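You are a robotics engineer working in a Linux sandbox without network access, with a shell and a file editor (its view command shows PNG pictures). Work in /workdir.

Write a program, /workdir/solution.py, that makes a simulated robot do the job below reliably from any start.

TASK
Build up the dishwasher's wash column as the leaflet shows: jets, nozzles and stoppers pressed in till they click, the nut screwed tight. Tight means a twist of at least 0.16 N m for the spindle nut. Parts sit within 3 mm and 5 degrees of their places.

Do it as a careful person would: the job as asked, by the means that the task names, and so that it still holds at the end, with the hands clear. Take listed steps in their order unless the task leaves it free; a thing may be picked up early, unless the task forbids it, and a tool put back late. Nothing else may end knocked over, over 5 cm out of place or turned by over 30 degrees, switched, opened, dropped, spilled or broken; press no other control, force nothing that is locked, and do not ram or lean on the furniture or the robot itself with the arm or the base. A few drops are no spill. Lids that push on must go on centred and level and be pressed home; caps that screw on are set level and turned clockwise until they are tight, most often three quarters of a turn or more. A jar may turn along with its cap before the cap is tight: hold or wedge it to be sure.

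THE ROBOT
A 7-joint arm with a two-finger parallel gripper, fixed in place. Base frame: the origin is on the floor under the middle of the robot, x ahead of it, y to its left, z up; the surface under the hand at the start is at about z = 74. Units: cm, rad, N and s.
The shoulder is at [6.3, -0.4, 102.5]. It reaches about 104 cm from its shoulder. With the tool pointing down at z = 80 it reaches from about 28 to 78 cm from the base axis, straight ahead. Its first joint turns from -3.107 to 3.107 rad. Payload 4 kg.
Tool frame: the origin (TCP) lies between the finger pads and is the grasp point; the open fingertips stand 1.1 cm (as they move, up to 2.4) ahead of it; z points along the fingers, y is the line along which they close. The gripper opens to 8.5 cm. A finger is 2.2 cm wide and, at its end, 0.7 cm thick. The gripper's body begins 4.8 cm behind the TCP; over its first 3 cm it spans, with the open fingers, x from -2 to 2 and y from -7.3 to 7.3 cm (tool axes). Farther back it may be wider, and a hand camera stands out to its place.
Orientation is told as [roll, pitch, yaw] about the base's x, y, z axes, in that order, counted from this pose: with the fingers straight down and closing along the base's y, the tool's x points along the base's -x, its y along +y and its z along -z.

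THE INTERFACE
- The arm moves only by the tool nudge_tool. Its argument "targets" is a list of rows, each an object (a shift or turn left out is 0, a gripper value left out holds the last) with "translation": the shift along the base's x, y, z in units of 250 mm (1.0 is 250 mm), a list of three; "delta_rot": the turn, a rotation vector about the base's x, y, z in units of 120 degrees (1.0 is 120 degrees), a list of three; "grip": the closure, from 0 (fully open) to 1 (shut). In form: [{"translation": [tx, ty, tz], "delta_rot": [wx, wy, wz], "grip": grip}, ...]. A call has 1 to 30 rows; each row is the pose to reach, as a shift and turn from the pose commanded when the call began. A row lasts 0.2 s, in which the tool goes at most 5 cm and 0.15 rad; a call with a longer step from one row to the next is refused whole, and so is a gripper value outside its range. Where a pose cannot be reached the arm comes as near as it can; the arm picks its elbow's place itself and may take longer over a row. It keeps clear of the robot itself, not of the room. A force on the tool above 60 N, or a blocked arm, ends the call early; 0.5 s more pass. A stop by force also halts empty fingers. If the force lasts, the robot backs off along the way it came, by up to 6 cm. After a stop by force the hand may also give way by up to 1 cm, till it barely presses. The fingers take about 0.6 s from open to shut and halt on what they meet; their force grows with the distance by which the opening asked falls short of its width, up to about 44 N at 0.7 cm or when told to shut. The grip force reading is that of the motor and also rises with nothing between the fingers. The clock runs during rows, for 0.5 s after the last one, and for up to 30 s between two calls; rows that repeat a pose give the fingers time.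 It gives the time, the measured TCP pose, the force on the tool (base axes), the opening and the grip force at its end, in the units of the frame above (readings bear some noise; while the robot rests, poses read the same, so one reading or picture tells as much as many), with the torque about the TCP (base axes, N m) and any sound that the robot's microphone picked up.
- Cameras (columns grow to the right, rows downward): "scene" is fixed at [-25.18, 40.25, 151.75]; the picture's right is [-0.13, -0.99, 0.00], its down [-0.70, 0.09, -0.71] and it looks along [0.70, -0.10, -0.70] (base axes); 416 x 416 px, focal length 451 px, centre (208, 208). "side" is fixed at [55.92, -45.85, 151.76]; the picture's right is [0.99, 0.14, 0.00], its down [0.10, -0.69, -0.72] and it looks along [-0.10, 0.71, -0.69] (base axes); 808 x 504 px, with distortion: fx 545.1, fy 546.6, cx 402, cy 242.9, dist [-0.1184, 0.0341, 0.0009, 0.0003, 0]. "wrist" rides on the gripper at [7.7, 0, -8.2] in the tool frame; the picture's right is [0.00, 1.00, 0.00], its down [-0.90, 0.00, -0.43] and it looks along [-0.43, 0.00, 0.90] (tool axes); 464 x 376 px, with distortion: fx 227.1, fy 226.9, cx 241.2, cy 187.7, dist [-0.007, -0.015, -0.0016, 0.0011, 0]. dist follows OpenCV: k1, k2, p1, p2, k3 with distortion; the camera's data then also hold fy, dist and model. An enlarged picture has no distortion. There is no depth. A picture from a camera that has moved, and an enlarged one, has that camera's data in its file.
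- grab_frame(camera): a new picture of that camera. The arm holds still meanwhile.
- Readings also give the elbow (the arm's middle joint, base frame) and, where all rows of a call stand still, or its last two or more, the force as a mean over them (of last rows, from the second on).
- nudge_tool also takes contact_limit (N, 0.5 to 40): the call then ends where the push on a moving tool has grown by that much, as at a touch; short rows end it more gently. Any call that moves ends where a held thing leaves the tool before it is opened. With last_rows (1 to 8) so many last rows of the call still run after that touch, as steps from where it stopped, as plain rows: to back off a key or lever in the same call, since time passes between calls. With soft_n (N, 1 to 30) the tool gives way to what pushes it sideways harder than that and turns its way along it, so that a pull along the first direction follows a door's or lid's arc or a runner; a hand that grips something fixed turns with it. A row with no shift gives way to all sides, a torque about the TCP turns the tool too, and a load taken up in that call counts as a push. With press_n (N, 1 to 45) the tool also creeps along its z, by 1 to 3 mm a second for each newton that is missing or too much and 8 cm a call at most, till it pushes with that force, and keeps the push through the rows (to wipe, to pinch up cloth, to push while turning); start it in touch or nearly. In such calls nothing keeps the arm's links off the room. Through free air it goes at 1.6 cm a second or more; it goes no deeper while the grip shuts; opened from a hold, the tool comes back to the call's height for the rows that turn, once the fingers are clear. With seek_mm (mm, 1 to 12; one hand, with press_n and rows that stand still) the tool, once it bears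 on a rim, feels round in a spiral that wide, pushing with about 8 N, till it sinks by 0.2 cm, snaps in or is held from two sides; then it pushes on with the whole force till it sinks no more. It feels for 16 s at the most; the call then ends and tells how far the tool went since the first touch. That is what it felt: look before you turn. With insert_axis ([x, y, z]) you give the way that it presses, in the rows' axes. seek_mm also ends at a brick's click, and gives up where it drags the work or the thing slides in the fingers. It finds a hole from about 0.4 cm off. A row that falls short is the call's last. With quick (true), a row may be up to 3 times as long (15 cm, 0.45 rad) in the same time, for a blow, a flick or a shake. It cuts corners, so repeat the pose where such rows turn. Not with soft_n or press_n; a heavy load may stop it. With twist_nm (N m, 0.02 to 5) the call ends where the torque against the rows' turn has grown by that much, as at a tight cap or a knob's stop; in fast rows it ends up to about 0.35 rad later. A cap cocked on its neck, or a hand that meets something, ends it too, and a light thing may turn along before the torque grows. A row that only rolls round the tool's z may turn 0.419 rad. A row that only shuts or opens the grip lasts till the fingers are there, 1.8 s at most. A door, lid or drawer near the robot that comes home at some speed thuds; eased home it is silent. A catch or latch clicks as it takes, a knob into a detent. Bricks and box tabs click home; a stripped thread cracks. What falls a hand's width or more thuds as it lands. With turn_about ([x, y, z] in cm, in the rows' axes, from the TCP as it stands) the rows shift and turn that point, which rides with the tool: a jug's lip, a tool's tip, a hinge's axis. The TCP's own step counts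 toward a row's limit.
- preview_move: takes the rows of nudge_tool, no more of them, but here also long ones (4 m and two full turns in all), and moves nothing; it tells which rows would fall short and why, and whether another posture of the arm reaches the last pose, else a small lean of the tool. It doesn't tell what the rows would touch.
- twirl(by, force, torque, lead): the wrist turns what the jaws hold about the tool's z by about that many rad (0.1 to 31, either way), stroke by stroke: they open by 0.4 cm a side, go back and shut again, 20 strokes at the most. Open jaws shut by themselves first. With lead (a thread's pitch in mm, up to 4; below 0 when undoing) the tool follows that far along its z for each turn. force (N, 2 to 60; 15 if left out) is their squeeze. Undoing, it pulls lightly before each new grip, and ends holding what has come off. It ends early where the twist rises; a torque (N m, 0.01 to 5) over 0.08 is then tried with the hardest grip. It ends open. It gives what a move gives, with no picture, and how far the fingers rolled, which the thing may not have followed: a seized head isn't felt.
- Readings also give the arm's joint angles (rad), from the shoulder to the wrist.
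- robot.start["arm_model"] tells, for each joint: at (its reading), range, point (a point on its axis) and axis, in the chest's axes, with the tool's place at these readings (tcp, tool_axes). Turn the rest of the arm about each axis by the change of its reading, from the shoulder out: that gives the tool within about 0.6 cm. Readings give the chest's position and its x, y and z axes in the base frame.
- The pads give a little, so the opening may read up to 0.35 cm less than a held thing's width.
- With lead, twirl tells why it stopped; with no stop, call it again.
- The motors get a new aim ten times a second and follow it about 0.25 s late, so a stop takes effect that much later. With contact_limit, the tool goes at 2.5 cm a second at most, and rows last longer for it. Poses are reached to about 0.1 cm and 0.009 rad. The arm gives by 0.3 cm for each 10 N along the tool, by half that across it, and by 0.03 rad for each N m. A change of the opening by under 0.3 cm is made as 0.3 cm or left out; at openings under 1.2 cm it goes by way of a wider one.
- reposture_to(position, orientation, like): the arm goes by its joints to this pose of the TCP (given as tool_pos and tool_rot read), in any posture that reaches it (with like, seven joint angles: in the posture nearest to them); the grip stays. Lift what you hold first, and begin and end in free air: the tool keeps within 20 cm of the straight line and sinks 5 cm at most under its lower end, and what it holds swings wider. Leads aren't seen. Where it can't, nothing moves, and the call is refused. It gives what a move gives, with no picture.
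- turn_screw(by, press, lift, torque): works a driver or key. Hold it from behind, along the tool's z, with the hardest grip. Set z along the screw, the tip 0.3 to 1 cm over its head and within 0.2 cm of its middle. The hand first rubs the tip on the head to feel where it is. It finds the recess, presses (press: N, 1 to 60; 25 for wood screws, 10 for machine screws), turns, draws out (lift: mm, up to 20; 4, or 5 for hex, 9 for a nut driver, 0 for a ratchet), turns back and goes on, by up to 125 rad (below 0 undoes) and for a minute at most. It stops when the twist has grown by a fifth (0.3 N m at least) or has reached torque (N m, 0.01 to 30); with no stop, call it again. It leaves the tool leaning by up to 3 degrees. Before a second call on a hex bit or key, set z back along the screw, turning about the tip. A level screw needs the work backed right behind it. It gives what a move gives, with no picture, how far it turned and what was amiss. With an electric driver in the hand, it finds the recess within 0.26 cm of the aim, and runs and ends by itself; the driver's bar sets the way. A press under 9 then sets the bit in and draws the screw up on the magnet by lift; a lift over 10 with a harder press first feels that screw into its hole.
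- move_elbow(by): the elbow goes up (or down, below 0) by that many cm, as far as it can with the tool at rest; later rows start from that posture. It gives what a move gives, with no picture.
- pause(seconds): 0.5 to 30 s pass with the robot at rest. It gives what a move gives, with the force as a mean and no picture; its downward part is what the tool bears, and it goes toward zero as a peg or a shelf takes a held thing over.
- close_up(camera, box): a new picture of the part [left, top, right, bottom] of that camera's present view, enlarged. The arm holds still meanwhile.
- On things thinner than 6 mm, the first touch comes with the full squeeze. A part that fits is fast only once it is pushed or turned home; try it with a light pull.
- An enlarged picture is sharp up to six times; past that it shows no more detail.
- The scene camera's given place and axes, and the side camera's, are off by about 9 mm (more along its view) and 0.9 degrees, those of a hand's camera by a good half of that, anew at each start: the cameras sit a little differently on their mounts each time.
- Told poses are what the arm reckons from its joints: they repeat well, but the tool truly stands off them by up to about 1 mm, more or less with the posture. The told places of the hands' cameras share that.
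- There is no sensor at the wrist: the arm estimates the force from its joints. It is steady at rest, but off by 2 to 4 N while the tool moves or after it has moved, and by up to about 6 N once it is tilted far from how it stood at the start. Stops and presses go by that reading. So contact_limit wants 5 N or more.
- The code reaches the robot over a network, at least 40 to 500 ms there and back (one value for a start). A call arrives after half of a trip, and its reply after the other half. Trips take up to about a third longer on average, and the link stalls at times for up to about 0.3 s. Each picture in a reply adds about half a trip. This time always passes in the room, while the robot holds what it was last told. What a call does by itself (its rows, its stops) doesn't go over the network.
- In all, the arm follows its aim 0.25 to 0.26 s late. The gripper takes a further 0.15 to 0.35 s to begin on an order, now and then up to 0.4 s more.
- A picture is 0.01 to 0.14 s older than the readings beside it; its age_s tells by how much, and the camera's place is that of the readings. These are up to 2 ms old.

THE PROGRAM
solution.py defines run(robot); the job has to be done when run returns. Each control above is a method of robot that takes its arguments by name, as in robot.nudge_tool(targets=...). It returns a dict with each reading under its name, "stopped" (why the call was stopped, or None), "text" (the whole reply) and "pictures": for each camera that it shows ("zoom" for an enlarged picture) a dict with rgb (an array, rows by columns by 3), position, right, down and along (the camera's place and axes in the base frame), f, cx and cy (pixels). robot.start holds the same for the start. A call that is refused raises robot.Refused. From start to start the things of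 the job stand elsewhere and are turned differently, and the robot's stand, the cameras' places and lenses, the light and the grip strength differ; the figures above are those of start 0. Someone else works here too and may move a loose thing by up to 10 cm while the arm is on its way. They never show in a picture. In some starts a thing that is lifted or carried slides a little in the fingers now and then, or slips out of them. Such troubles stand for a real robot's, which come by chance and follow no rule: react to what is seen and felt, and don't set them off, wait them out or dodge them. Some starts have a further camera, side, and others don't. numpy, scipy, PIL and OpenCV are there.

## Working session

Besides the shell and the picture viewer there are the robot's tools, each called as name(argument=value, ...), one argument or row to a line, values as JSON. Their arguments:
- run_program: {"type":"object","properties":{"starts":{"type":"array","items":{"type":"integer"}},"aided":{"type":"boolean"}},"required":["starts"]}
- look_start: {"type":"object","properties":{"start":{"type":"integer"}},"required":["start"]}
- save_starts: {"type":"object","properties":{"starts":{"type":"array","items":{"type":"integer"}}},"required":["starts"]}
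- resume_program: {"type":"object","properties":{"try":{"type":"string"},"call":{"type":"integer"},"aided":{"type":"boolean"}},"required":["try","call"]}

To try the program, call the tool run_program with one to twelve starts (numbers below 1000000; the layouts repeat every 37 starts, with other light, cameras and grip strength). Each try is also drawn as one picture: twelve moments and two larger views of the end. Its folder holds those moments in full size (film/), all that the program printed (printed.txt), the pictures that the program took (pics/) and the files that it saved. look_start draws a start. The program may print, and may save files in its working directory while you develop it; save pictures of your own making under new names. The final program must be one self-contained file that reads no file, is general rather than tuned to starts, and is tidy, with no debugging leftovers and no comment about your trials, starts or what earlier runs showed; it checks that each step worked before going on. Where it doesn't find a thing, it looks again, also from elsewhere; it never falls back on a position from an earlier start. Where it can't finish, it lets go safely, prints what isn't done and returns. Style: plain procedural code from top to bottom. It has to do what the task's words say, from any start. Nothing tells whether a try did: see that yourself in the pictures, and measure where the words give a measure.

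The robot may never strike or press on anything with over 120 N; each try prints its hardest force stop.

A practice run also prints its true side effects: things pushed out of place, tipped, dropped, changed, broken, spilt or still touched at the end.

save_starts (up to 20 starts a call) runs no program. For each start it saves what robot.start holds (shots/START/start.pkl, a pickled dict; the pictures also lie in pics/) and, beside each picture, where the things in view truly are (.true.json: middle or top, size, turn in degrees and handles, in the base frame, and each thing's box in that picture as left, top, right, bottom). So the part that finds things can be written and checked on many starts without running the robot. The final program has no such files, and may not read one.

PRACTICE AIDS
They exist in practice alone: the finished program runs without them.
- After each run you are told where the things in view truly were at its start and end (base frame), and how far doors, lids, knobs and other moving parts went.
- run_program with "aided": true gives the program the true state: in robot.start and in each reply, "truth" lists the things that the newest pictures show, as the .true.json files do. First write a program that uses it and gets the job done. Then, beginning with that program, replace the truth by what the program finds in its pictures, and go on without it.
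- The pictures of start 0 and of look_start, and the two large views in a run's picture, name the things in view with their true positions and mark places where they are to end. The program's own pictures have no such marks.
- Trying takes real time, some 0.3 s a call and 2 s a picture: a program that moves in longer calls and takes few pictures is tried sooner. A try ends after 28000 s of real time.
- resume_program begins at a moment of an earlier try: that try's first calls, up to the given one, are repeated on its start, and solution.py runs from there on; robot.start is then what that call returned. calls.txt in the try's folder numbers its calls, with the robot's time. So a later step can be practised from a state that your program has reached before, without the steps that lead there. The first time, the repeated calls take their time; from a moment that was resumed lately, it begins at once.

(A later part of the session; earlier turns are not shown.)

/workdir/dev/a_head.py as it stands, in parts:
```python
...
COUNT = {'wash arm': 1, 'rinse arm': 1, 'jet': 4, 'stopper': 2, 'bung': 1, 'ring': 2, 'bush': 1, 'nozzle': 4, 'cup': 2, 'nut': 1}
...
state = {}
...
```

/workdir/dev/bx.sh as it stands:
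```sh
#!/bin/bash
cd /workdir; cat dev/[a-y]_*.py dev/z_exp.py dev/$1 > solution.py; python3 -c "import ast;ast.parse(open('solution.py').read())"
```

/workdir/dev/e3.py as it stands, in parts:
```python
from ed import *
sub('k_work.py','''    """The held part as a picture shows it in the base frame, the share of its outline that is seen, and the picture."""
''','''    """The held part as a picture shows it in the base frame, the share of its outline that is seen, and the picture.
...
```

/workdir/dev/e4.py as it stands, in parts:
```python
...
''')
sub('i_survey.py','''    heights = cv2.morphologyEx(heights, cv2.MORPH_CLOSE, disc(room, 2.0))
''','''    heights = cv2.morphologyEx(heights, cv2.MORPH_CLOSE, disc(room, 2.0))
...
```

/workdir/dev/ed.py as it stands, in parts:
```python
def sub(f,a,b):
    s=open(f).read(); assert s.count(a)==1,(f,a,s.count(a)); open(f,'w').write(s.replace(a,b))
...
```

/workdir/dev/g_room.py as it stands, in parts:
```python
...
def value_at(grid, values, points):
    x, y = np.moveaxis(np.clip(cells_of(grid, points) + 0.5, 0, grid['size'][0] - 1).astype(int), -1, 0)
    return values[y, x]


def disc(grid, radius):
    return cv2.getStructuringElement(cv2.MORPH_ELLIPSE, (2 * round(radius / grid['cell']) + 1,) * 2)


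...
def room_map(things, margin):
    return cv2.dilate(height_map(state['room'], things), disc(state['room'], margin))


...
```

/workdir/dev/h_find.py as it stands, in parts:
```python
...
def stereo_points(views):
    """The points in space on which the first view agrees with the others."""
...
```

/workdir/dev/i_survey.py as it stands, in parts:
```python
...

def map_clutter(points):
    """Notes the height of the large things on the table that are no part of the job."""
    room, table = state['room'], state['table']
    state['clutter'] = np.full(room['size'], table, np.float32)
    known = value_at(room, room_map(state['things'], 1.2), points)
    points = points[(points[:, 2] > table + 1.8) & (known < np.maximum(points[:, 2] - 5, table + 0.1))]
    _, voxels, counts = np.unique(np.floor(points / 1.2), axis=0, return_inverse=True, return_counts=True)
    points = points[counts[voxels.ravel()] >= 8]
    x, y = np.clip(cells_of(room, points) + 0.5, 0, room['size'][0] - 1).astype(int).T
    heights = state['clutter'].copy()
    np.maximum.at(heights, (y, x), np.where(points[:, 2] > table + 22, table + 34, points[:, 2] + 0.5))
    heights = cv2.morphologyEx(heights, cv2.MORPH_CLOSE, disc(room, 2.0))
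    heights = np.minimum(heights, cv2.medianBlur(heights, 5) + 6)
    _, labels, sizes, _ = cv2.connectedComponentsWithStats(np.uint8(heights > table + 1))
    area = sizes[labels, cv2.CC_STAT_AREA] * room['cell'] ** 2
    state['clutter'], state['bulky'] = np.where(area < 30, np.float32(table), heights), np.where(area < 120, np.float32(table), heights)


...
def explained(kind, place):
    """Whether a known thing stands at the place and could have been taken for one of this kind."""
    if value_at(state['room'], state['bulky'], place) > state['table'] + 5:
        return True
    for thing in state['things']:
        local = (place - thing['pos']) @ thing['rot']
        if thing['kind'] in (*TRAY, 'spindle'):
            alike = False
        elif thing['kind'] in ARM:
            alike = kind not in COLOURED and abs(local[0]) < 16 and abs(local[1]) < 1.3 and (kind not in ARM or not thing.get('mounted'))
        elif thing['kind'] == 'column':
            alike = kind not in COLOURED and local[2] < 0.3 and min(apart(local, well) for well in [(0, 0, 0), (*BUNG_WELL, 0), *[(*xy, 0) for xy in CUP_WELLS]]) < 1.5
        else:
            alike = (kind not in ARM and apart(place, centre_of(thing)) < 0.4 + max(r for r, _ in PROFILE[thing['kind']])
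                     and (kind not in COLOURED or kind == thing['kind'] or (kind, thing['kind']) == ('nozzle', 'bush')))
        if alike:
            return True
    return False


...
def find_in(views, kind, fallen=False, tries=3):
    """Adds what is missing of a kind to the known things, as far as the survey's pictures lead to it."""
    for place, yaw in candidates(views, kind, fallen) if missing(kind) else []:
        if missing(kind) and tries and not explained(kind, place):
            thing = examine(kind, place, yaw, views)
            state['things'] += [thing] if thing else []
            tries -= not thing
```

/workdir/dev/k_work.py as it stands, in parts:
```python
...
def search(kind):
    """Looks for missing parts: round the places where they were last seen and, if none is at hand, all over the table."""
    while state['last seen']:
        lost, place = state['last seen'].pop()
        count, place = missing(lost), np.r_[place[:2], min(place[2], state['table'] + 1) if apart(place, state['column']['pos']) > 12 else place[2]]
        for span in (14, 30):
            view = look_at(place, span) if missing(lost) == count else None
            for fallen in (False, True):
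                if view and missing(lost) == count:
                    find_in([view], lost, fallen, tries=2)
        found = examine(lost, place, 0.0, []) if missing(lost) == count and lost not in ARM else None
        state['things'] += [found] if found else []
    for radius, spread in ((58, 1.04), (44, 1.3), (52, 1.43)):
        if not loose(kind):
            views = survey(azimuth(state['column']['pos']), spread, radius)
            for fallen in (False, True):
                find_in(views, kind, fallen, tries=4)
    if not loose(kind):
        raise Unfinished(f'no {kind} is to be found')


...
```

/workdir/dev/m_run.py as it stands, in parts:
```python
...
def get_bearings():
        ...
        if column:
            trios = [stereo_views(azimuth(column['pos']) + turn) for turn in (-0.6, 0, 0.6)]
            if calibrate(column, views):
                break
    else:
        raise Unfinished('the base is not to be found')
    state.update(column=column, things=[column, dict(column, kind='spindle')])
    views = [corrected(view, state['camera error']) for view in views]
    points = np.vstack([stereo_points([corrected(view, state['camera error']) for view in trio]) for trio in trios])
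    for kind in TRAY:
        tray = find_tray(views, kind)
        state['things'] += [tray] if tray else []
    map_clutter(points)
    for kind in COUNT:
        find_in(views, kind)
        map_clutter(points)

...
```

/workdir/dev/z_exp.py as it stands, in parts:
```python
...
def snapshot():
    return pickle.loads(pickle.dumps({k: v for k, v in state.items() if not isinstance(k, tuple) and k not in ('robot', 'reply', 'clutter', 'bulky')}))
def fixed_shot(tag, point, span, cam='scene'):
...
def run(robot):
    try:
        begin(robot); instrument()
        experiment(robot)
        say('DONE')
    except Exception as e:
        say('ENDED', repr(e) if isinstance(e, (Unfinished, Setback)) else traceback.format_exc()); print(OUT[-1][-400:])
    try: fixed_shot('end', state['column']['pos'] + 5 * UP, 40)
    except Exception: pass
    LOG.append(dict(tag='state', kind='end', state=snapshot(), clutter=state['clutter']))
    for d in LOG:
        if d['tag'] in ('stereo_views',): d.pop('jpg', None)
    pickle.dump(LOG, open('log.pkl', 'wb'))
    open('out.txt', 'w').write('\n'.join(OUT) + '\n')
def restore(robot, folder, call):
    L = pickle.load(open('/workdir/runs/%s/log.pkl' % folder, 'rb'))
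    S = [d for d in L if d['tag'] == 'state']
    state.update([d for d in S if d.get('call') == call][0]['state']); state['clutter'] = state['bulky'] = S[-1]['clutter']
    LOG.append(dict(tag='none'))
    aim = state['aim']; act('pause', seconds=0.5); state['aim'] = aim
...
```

```bash
cd /workdir/dev; python3 - <<'E'
from ed import *
f='i_survey.py'
sub(f,"def map_clutter(points):","def map_clutter():")
sub(f,"""    room, table = state['room'], state['table']
    state['clutter'] = np.full(room['size'], table, np.float32)
    known = value_at(room, room_map(state['things'], 1.2), points)
    points = points[""","""    room, table, points = state['room'], state['table'], state['points']
    state['clutter'] = np.full(room['size'], table, np.float32)
    known = value_at(room, room_map(state['things'], 1.2), points)
    state['points'] = points = points[""")
sub(f,"""    state['clutter'], state['bulky'] = np.where(area < 30, np.float32(table), heights), np.where(area < 120, np.float32(table), heights)
""","""    state['clutter'] = np.where(area < 30, np.float32(table), heights)
    state['bulky'] = cv2.erode(np.uint8((area > 120) & (heights > table + 6.5)), disc(room, 0.8))
""")
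sub(f,"    if value_at(state['room'], state['bulky'], place) > state['table'] + 5:","    if value_at(state['room'], state['bulky'], place):")
f='m_run.py'
sub(f,"    points = np.vstack([stereo_points(","    state['points'] = np.vstack([stereo_points(")
sub(f,"""    map_clutter(points)
    for kind in COUNT:
        find_in(views, kind)
        map_clutter(points)""","""    map_clutter()
    for kind in COUNT:
        find_in(views, kind)
        map_clutter()""")
f='k_work.py'
sub(f,"""    for radius, spread in ((58, 1.04), (44, 1.3), (52, 1.43)):""","""    for radius, spread, tries in ((58, 1.04, 4), (44, 1.3, 7), (52, 1.43, 12)):""")
sub(f,"""                find_in(views, kind, fallen, tries=4)
""","""                find_in(views, kind, fallen, tries)
            map_clutter()
""")
f='z_exp.py'
sub(f,"('robot', 'reply', 'clutter', 'bulky')","('robot', 'reply', 'clutter', 'bulky', 'points')")
sub(f,"clutter=state['clutter']))","clutter=state['clutter'], bulky=state.get('bulky'), points=np.float32(state.get('points', 0))))")
sub(f,"state['clutter'] = state['bulky'] = S[-1]['clutter']","state.update({k: S[-1][k] for k in ('clutter', 'bulky', 'points')})")
E
cat p8.py bx.sh; cat j_grasp.py
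```

```text
def experiment(robot):
    build()
#!/bin/bash
cd /workdir; cat dev/[a-y]_*.py dev/z_exp.py dev/$1 > solution.py; python3 -c "import ast;ast.parse(open('solution.py').read())"


# ---------------------------------------------------------------- planning

def mounted(kind):
    return [thing for thing in state['things'] if thing['kind'] == kind and thing.get('mounted')]


def loose(kind):
    return [thing for thing in state['things'] if thing['kind'] == kind and not thing.get('mounted')]


def on_spindle(kind):
    return kind in (*TWO_SIDED, *ARM)


def proper_yaw(kind):
    return bearing(state['column']['rot'][:, 0]) + (np.pi / 2 if kind == 'rinse arm' else 0)


def seats(kind):
    """The free places for a part of this kind, each told as the part would be once it is mounted there."""
    base = mounted(PLUGS[kind][0])[0] if kind in PLUGS else state['column']
    if kind in PLUGS:
        spots = [(side * x, 0, 0) for x in PLUGS[kind][1] for side in (-1, 1)]
    elif on_spindle(kind):
        stack = sum(len(mounted(other)) * thickness for other, thickness in THICKNESS.items())
        spots = [(0, 0, BOSS_HEIGHT + stack + (ARM[kind]['depth'] if kind in ARM else 0))]
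    else:
        spots = [(*BUNG_WELL, 0)] if kind == 'bung' else [(*well, -WELL_DEPTH) for well in CUP_WELLS]
    places = [dict(kind=kind, pos=base['pos'] + base['rot'] @ spot, rot=turned(proper_yaw(kind) * UP), mounted=base, spot=np.array(spot, float)) for spot in spots]
    return [place for place in places if all(np.linalg.norm(place['pos'] - other['pos']) > 1 for other in mounted(kind))]


def riders(arm):
    return [thing for thing in state['things'] if thing.get('mounted') is arm]


def turn_arm_model(arm, yaw):
    """Notes that a mounted arm, with what is pressed into it, stands at this yaw."""
    arm['rot'] = turned(yaw * UP)
    for plug in riders(arm):
        plug['pos'] = arm['pos'] + arm['rot'] @ plug['spot']


def contacts(part, for_seat):
    """Ways for the pads to meet a part: the hand's heading, the width between them, and the points at which they touch."""
    kind, axis = part['kind'], part['rot'][:, 2]
    radius, low, high = HOLD[kind][:3]
    line = part['pos'] + np.outer(np.linspace(low, high, 7)[1:-1], axis)
    if kind in ARM:
        return [(bearing(side * part['rot'][:, 0]), 2 * radius, line + x * part['rot'][:, 0]) for side in (-1, 1) for x in (0, -3.5, 3.5, -7, 7)]
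    if abs(axis[2]) > 0.98:
        return [(heading, 2 * radius, line) for heading in np.arange(24) * np.pi / 12]
    ways, corners = [(bearing(side * axis), 2 * radius, line) for side in (-1, 1)], np.vstack(solids_of(part))
    for heading in [] if for_seat else bearing(axis) + np.arange(48) * np.pi / 24:
        across = corners @ flat(heading + np.pi / 2)
        ends = np.array([corners[across < across.min() + 0.03].mean(0), corners[across > across.max() - 0.03].mean(0)])
        if abs(np.sin(heading - bearing(axis))) > 0.1 and np.ptp(across) > 0.88 * np.linalg.norm(ends[1] - ends[0]):
            ways.append((heading, np.ptp(across), ends))
    return ways


def in_hand(part, pos, rot, width):
    """The part in the frame of a hand at this pose. The pads set it straight if it lies nearly square to them."""
    held = dict(kind=part['kind'], pos=(part['pos'] - pos) @ rot, rot=rot.T @ part['rot'], width=width)
    if abs(held['rot'][1, 2]) < 0.21:
        centre, axis, across = centre_of(held) * [1, 0, 1], unit(held['rot'][:, 2] * [1, 0, 1]), np.array([0.0, 1.0, 0.0])
        held['rot'] = np.stack([np.cross(across, axis), across, axis], 1)
        held['pos'] = held['pos'] + centre - centre_of(held)
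    return held


def upright_lean(held):
    """The hand's lean at which the held part stands upright."""
    return np.arctan2(held['rot'][0, 2], -held['rot'][2, 2])


def finger_points(width, opening, lean):
    return np.vstack([underside(width, lean)[0], underside(opening, lean)[0]])


def effort(pos, rot):
    return max(strain(pos, rot), strain(pos + 6 * UP, rot))


def grips(part, for_seat):
    """Ways to take a part, best first. With for_seat, the pads leave free the end that goes into its seat."""
    kind, things, grid = part['kind'], others(part), window(centre_of(part), 12 if part['kind'] in ARM else 8, 0.05)
    fine, coarse = height_map(grid, things), room_map(things, 0.8)
    maps = [(gap, cv2.dilate(fine, disc(grid, margin)), cost) for gap, margin, cost in ((0.7, 0.35, 0), (0.4, 0.2, 0.15), (0.22, 0.1, 0.4))]
    slides, lifts, found = np.arange(-12, 13) * 0.1, np.arange(40) * 0.1, []
    for heading, width, line in contacts(part, for_seat):
        tip = tip_reach(width)
        for lean in np.radians([-30, -20, -15, -10, -5, 0, 10, 20, 30, 45, 60] if len(line) > 2 else [-15, 0, 20, 40]):
            rot = attitude(heading, lean)
            start = line.mean(0) - tip * rot[:, 2]
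            held, load = in_hand(part, start, rot, width), effort(start, rot)
            if load >= 1 or for_seat and not can_stand(held):
                continue
            doubt = sum(np.linalg.norm(turn_between(rot, tried)) < 0.3 for tried in part.get('tried', []))
            body = 0.5 - headroom(state['room'], coarse, underside(width + 1.4, lean)[1] @ rot.T + start)
            corners = lattice([-PAD_HALF_WIDTH, PAD_HALF_WIDTH], [0], [tip - 3.75, tip]) @ rot.T
            for gap, heights, cost in maps:
                starts = start + np.outer(slides, flat(heading))
                floor = -headroom(grid, heights, finger_points(width, width + 2 * gap, lean) @ rot.T + starts[:, None])
                poses = starts[:, None] + (np.maximum(floor + 0.05, body)[:, None] + lifts)[..., None] * UP
                x, _, z = np.moveaxis((line - poses[:, :, None]) @ rot, -1, 0)
                depth = np.clip(np.minimum(tip - z, PAD_HALF_WIDTH - np.abs(x)), -0.1, 0.7)
                depth = depth.mean(-1) if len(line) > 2 else 0.5 * depth.min(-1) + 0.2 * depth.max(-1)
                costs = np.interp(depth, [0.07, 0.08, 0.15, 0.35, 0.7], [99, 3, 1.6, 0.5, 0]) + 0.15 * np.abs(x.mean(-1)) + 0.03 * np.abs(tip - 1.1 - z.mean(-1))
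                if for_seat:
                    spare = ((poses[:, :, None] + corners - part['pos']) @ part['rot'][:, 2]).min(-1) - HOLD[kind][3]
                    costs += np.interp(spare, [-0.41, -0.4, -0.01, 0, 0.15], [99, 1.1, 0.8, 0.25, 0]) + 99 * (kind == 'nut') * (np.abs(x.mean(-1)) > 0.05)
                best = np.unravel_index(costs.argmin(), costs.shape)
                if costs[best] < 9:
                    found.append(dict(part=part, pos=poses[best], rot=rot, opening=width + 2 * gap, held=in_hand(part, poses[best], rot, width),
                                      floor=starts[best[0], 2] + floor[best[0]],
                                      cost=costs[best] + cost + 0.8 * doubt + 0.6 * load ** 2 + 0.5 * abs(lean) + 0.1 * apart(line.mean(0), centre_of(part))))
    return sorted(found, key=lambda grip: grip['cost'])


def can_stand(held):
    """Whether the hand can lean so that the held part stands upright; for the nut it must not lean at all."""
    lean = upright_lean(held)
    return abs(held['rot'][1, 2]) < 0.1 and (abs(lean) < 0.06 if held['kind'] == 'nut' else -0.75 < lean < 1.55)


def seat_maps(kind):
    """The free seats for a kind, each with the height maps that the fingers and the rest of the hand have to clear there."""
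    things = [thing for thing in state['things'] if not (on_spindle(kind) and thing['kind'] == 'spindle')]
    coarse, found = room_map(things, 0.6), []
    for seat in seats(kind):
        grid = window(seat['pos'], 12 if kind in ARM else 8, 0.1)
        found.append((seat, grid, cv2.dilate(height_map(grid, things), disc(grid, 0.2)), coarse))
    return found


def sag(seat):
    """How far a seat sinks under a push, since the arms rock on the spindle."""
    return ARM[PLUGS[seat['kind']][0]]['rock'] * abs(seat['spot'][0]) if seat['kind'] in PLUGS else 0.0


def seating(held, maps):
    """The best way to put the held part on a free seat, or None. It tells the hand's attitude, and how far short of the seat it has to stop."""
    kind, lean, found = held['kind'], upright_lean(held), []
    fingers, body = finger_points(held['width'], held['width'] + 0.8, lean), underside(held['width'] + 0.8, lean)[1]
    for seat, grid, fine, coarse in maps if can_stand(held) else []:
        for heading in proper_yaw(kind) + np.arange(0, 2 * np.pi, np.pi if kind in ARM else np.pi / 18):
            rot = attitude(heading, lean)
            pos = seat['pos'] - rot @ held['pos']
            load = max(effort(pos, rot), strain(pos + (10 if on_spindle(kind) else 3) * UP, rot))
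            if load >= 1:
                continue
            room = headroom(state['room'], coarse, body @ rot.T + pos) - sag(seat) - 0.2
            short = max(0, -room, -headroom(grid, fine, fingers @ rot.T + pos))
            if on_spindle(kind) and abs(held['pos'][0]) < 3:
                short = max(short, state['column']['pos'][2] + SPINDLE_HEIGHT - pos[2] - 4.4 * np.cos(lean))
            if short <= HOLD[kind][4] and not (kind in PLUGS and room < 0):
                turn = abs(wrap(heading - azimuth(pos)))
                found.append(dict(seat=seat, rot=rot, short=short, cost=0.8 * load ** 2 + 0.1 * short + 0.15 * max(0, 2 - room) + 0.05 * turn))
    return min(found, key=lambda way: way['cost'], default=None)


def pressing(part, width=0):
    """The hand's place, told from a mounted part's, and its attitude for pressing on the part with the fingertips."""
    heights, top, found = room_map(state['things'], 0.6), max(z for _, z in PROFILE[part['kind']]) * UP, []
    for lean in (0, -0.2, 0.2, 0.4, 0.6):
        for heading in np.arange(18) * np.pi / 9:
            rot = attitude(heading, lean)
            offset = top - rot @ [-np.sign(lean), 0, tip_reach(width)]
            room = headroom(state['room'], heights, underside(width, lean)[1] @ rot.T + part['pos'] + offset) - sag(part)
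            load = effort(part['pos'] + offset, rot)
            found.append((load ** 2 + 2 * abs(lean) + 9 * (load >= 1 or room < 0.2), offset, rot))
    return min(found, key=lambda way: way[0])[1:]


def shoving(part):
    """The hand's first and last place and its attitude for pushing a part out of a tight corner, or None if that gains no room."""
    centre, corners, found = centre_of(part), np.vstack(solids_of(part)), []
    grid, coarse, (fingers, body) = window(centre, 10, 0.05), room_map(others(part), 0.8), underside(0, 0)
    fine = cv2.dilate(height_map(grid, others(part)), disc(grid, 0.15))
    clear = cv2.distanceTransform(np.uint8(fine < corners[:, 2].min() + 0.25), cv2.DIST_L2, 5) * grid['cell']
    for angle in np.arange(24) * np.pi / 12:
        way, steps = flat(angle), np.arange(-0.5, 3.1, 0.25)
        room = value_at(grid, clear, centre + np.outer(steps[2:], way))
        for quarter in range(4) if (room > np.minimum(np.maximum.accumulate(room), 1.6) - 0.1).all() and room[-1] > room[0] + 0.4 else []:
            rot = attitude(angle + quarter * np.pi / 2)
            track = centre + np.outer(steps + ((corners - centre) @ way).min() - PAD_HALF_WIDTH, way)
            track[:, 2] += max(0.1 - headroom(grid, fine, fingers @ rot.T + track[:, None]).min(),
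                               0.5 - headroom(state['room'], coarse, body @ rot.T + track[:, None]).min())
            bite, load = corners[:, 2].max() + tip_reach(0) - track[0, 2], max(effort(track[0], rot), effort(track[-1], rot))
            if bite > 0.3 and load < 1:
                found.append((2 * room.clip(0, 3).mean() + 2 * min(bite, 1) - load + 0.3 * way @ unit(state['column']['pos'] - centre), track[0], track[-1], rot))
    return max(found, key=lambda way: way[0])[1:] if found and part['kind'] not in ARM else None


def parking_places():
    """Clear places on the trays' floors, the handiest first."""
    room, level = state['room'], state['table'] + TRAY_FLOOR
    clear = cv2.distanceTransform(np.uint8(np.abs(room_map(state['things'], 0) - level) < 0.1), cv2.DIST_L2, 5) * room['cell']
    y, x = np.indices(room['size']) * room['cell'] + (room['corner'] - SHOULDER[:2])[::-1, None, None]
    score = np.where(clear > 2, np.minimum(clear, 4.2) + 10 - np.maximum(np.abs(np.hypot(x, y) - 52), 8) / 6 + 0.01 * clear, 0).astype(np.float32)
    return [place for place, _ in peaks(score, room, level, 0, 3)][:4]


def parking(held, places, heights):
    """The best way to lay the held part down so that it can be taken better: upright, or else a plug on its side."""
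    kind, found = held['kind'], []
    corners = np.vstack(solids_of(held))
    for lean in np.r_[np.radians([-25, -10, 0, 15, 30, 45, 60]), np.clip(upright_lean(held), -0.45, 1.05)]:
        fingers, body = finger_points(held['width'], held['width'] + 1.0, lean), underside(held['width'] + 1.0, lean)[1]
        for place in places:
            for heading in azimuth(place) + np.arange(-5, 6) * 0.5:
                rot = attitude(heading, lean)
                pos = place - rot @ centre_of(held)
                pos[2] = place[2] - (corners @ rot[2]).min()
                drop = max(0, place[2] - pos[2] - (fingers @ rot[2]).min(), 0.5 - headroom(state['room'], heights, body @ rot.T + pos))
                axis, load = rot @ held['rot'][:, 2], effort(pos, rot)
                tilt = np.arccos(np.clip(abs(axis[2]) if kind in TWO_SIDED else axis[2], -1, 1))
                lying = abs(tilt - np.pi / 2) + (tilt > TIPS_BACK) + 0.3 * max(0, abs(wrap(bearing(axis) - azimuth(place))) - 0.8)
                miss = min(4 * tilt + 0.1, lying) if kind in COLOURED else min(tilt, lying + 1)
                if load < 1 and drop < 0.8:
                    found.append(dict(pos=pos + drop * UP, rot=rot, cost=2 * miss + drop + 0.6 * load ** 2 + 0.3 * abs(lean)
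                                      + 0.01 * apart(place, state['pos']) + 0.02 * max(0, apart(place, SHOULDER) - 58)))
    return min(found, key=lambda way: way['cost'], default=None)


def swing_path(arm, yaw):
    """The hand's poses for turning a mounted arm to this yaw by one of its ends, or None if it cannot be done."""
    now, kind, found = bearing(arm['rot'][:, 0]), arm['kind'], []
    heights, width = room_map(others(arm, *riders(arm)), 0.8), ARM[kind]['width']
    hand = np.vstack(underside(width + 1.6, 0))
    angles = np.linspace(now, now + wrap(yaw - now) + np.copysign(FINGER_PLAY, wrap(yaw - now)), int(abs(wrap(yaw - now)) / 0.06) + 2)
    if any(headroom(state['room'], state['clutter'], arm['pos'] + np.outer([-17, -13, 13, 17], flat(angle))) < 2.5 for angle in angles):
        return None
    for end in (0, np.pi):
        for facing in (0, np.pi):
            path = [(arm['pos'] + (ARM[kind]['length'] / 2 - 4) * flat(angle + end) + (tip_reach(width) - 0.8 * ARM[kind]['depth']) * UP,
                     attitude(angle + end + facing)) for angle in angles]
            load = max(effort(*pose) for pose in path)
            if load < 1 and all(headroom(state['room'], heights, hand @ rot.T + pos) > 0.3 for pos, rot in path):
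                found.append((load, path))
    return min(found, key=lambda way: way[0], default=(0, None))[1]


def best_grip(parts, for_seat, dearest):
    """The best grip on one of these parts, either to mount it or to lay it down elsewhere; None if there is none."""
    options = sorted((grip for part in parts for grip in grips(part, for_seat) if grip['cost'] < dearest), key=lambda grip: grip['cost'])
    best, least = None, np.inf
    if options:
        maps, places, heights = seat_maps(parts[0]['kind']), parking_places(), room_map(state['things'], 0.8)
        leans = [round(lean_of(grip['rot']), 2) for grip in options]
        varied = [grip for index, grip in enumerate(options) if index < 20 or leans[:index].count(leans[index]) < 5]
        for grip in options[:60] if for_seat else varied:
            way = grip['cost'] < least - 0.3 and (seating(grip['held'], maps) if for_seat else parking(grip['held'], places, heights))
            if way and grip['cost'] + way['cost'] < least:
                best, least = dict(grip, way=way, for_seat=for_seat), grip['cost'] + way['cost']
    return best


def plan(kind):
    """How to go on with a kind of part: a grip, and the arm that has to be swung first, if any, with its new yaw.

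    A sure grip that leads to the seat comes first, then laying a part down where it is better to take, then any grip.
    """
    arms = [arm for name in ARM for arm in mounted(name)][::-1]
    awkward = [part for part in loose(kind) if not part.get('parked') and kind not in ARM]
    for parts, for_seat, dearest in ((loose(kind), True, 1.45), (awkward, False, 2.0), (loose(kind), True, 9), (loose(kind), False, 9)):
        grip = best_grip(parts, for_seat, dearest)
        if grip:
            return grip, None, None
        for turn in np.radians([30, -30, 60, -60, 90, -90]) if parts else []:
            for arm in arms:
                now = bearing(arm['rot'][:, 0])
                if swing_path(arm, now + turn):
                    turn_arm_model(arm, now + turn)
                    grip = best_grip(parts, for_seat, dearest)
                    turn_arm_model(arm, now)
                    if grip:
                        return grip, arm, now + turn
    return None, None, None
```

```bash
cd /workdir/dev; ./bx.sh p8.py
```

```text
(no output)
```

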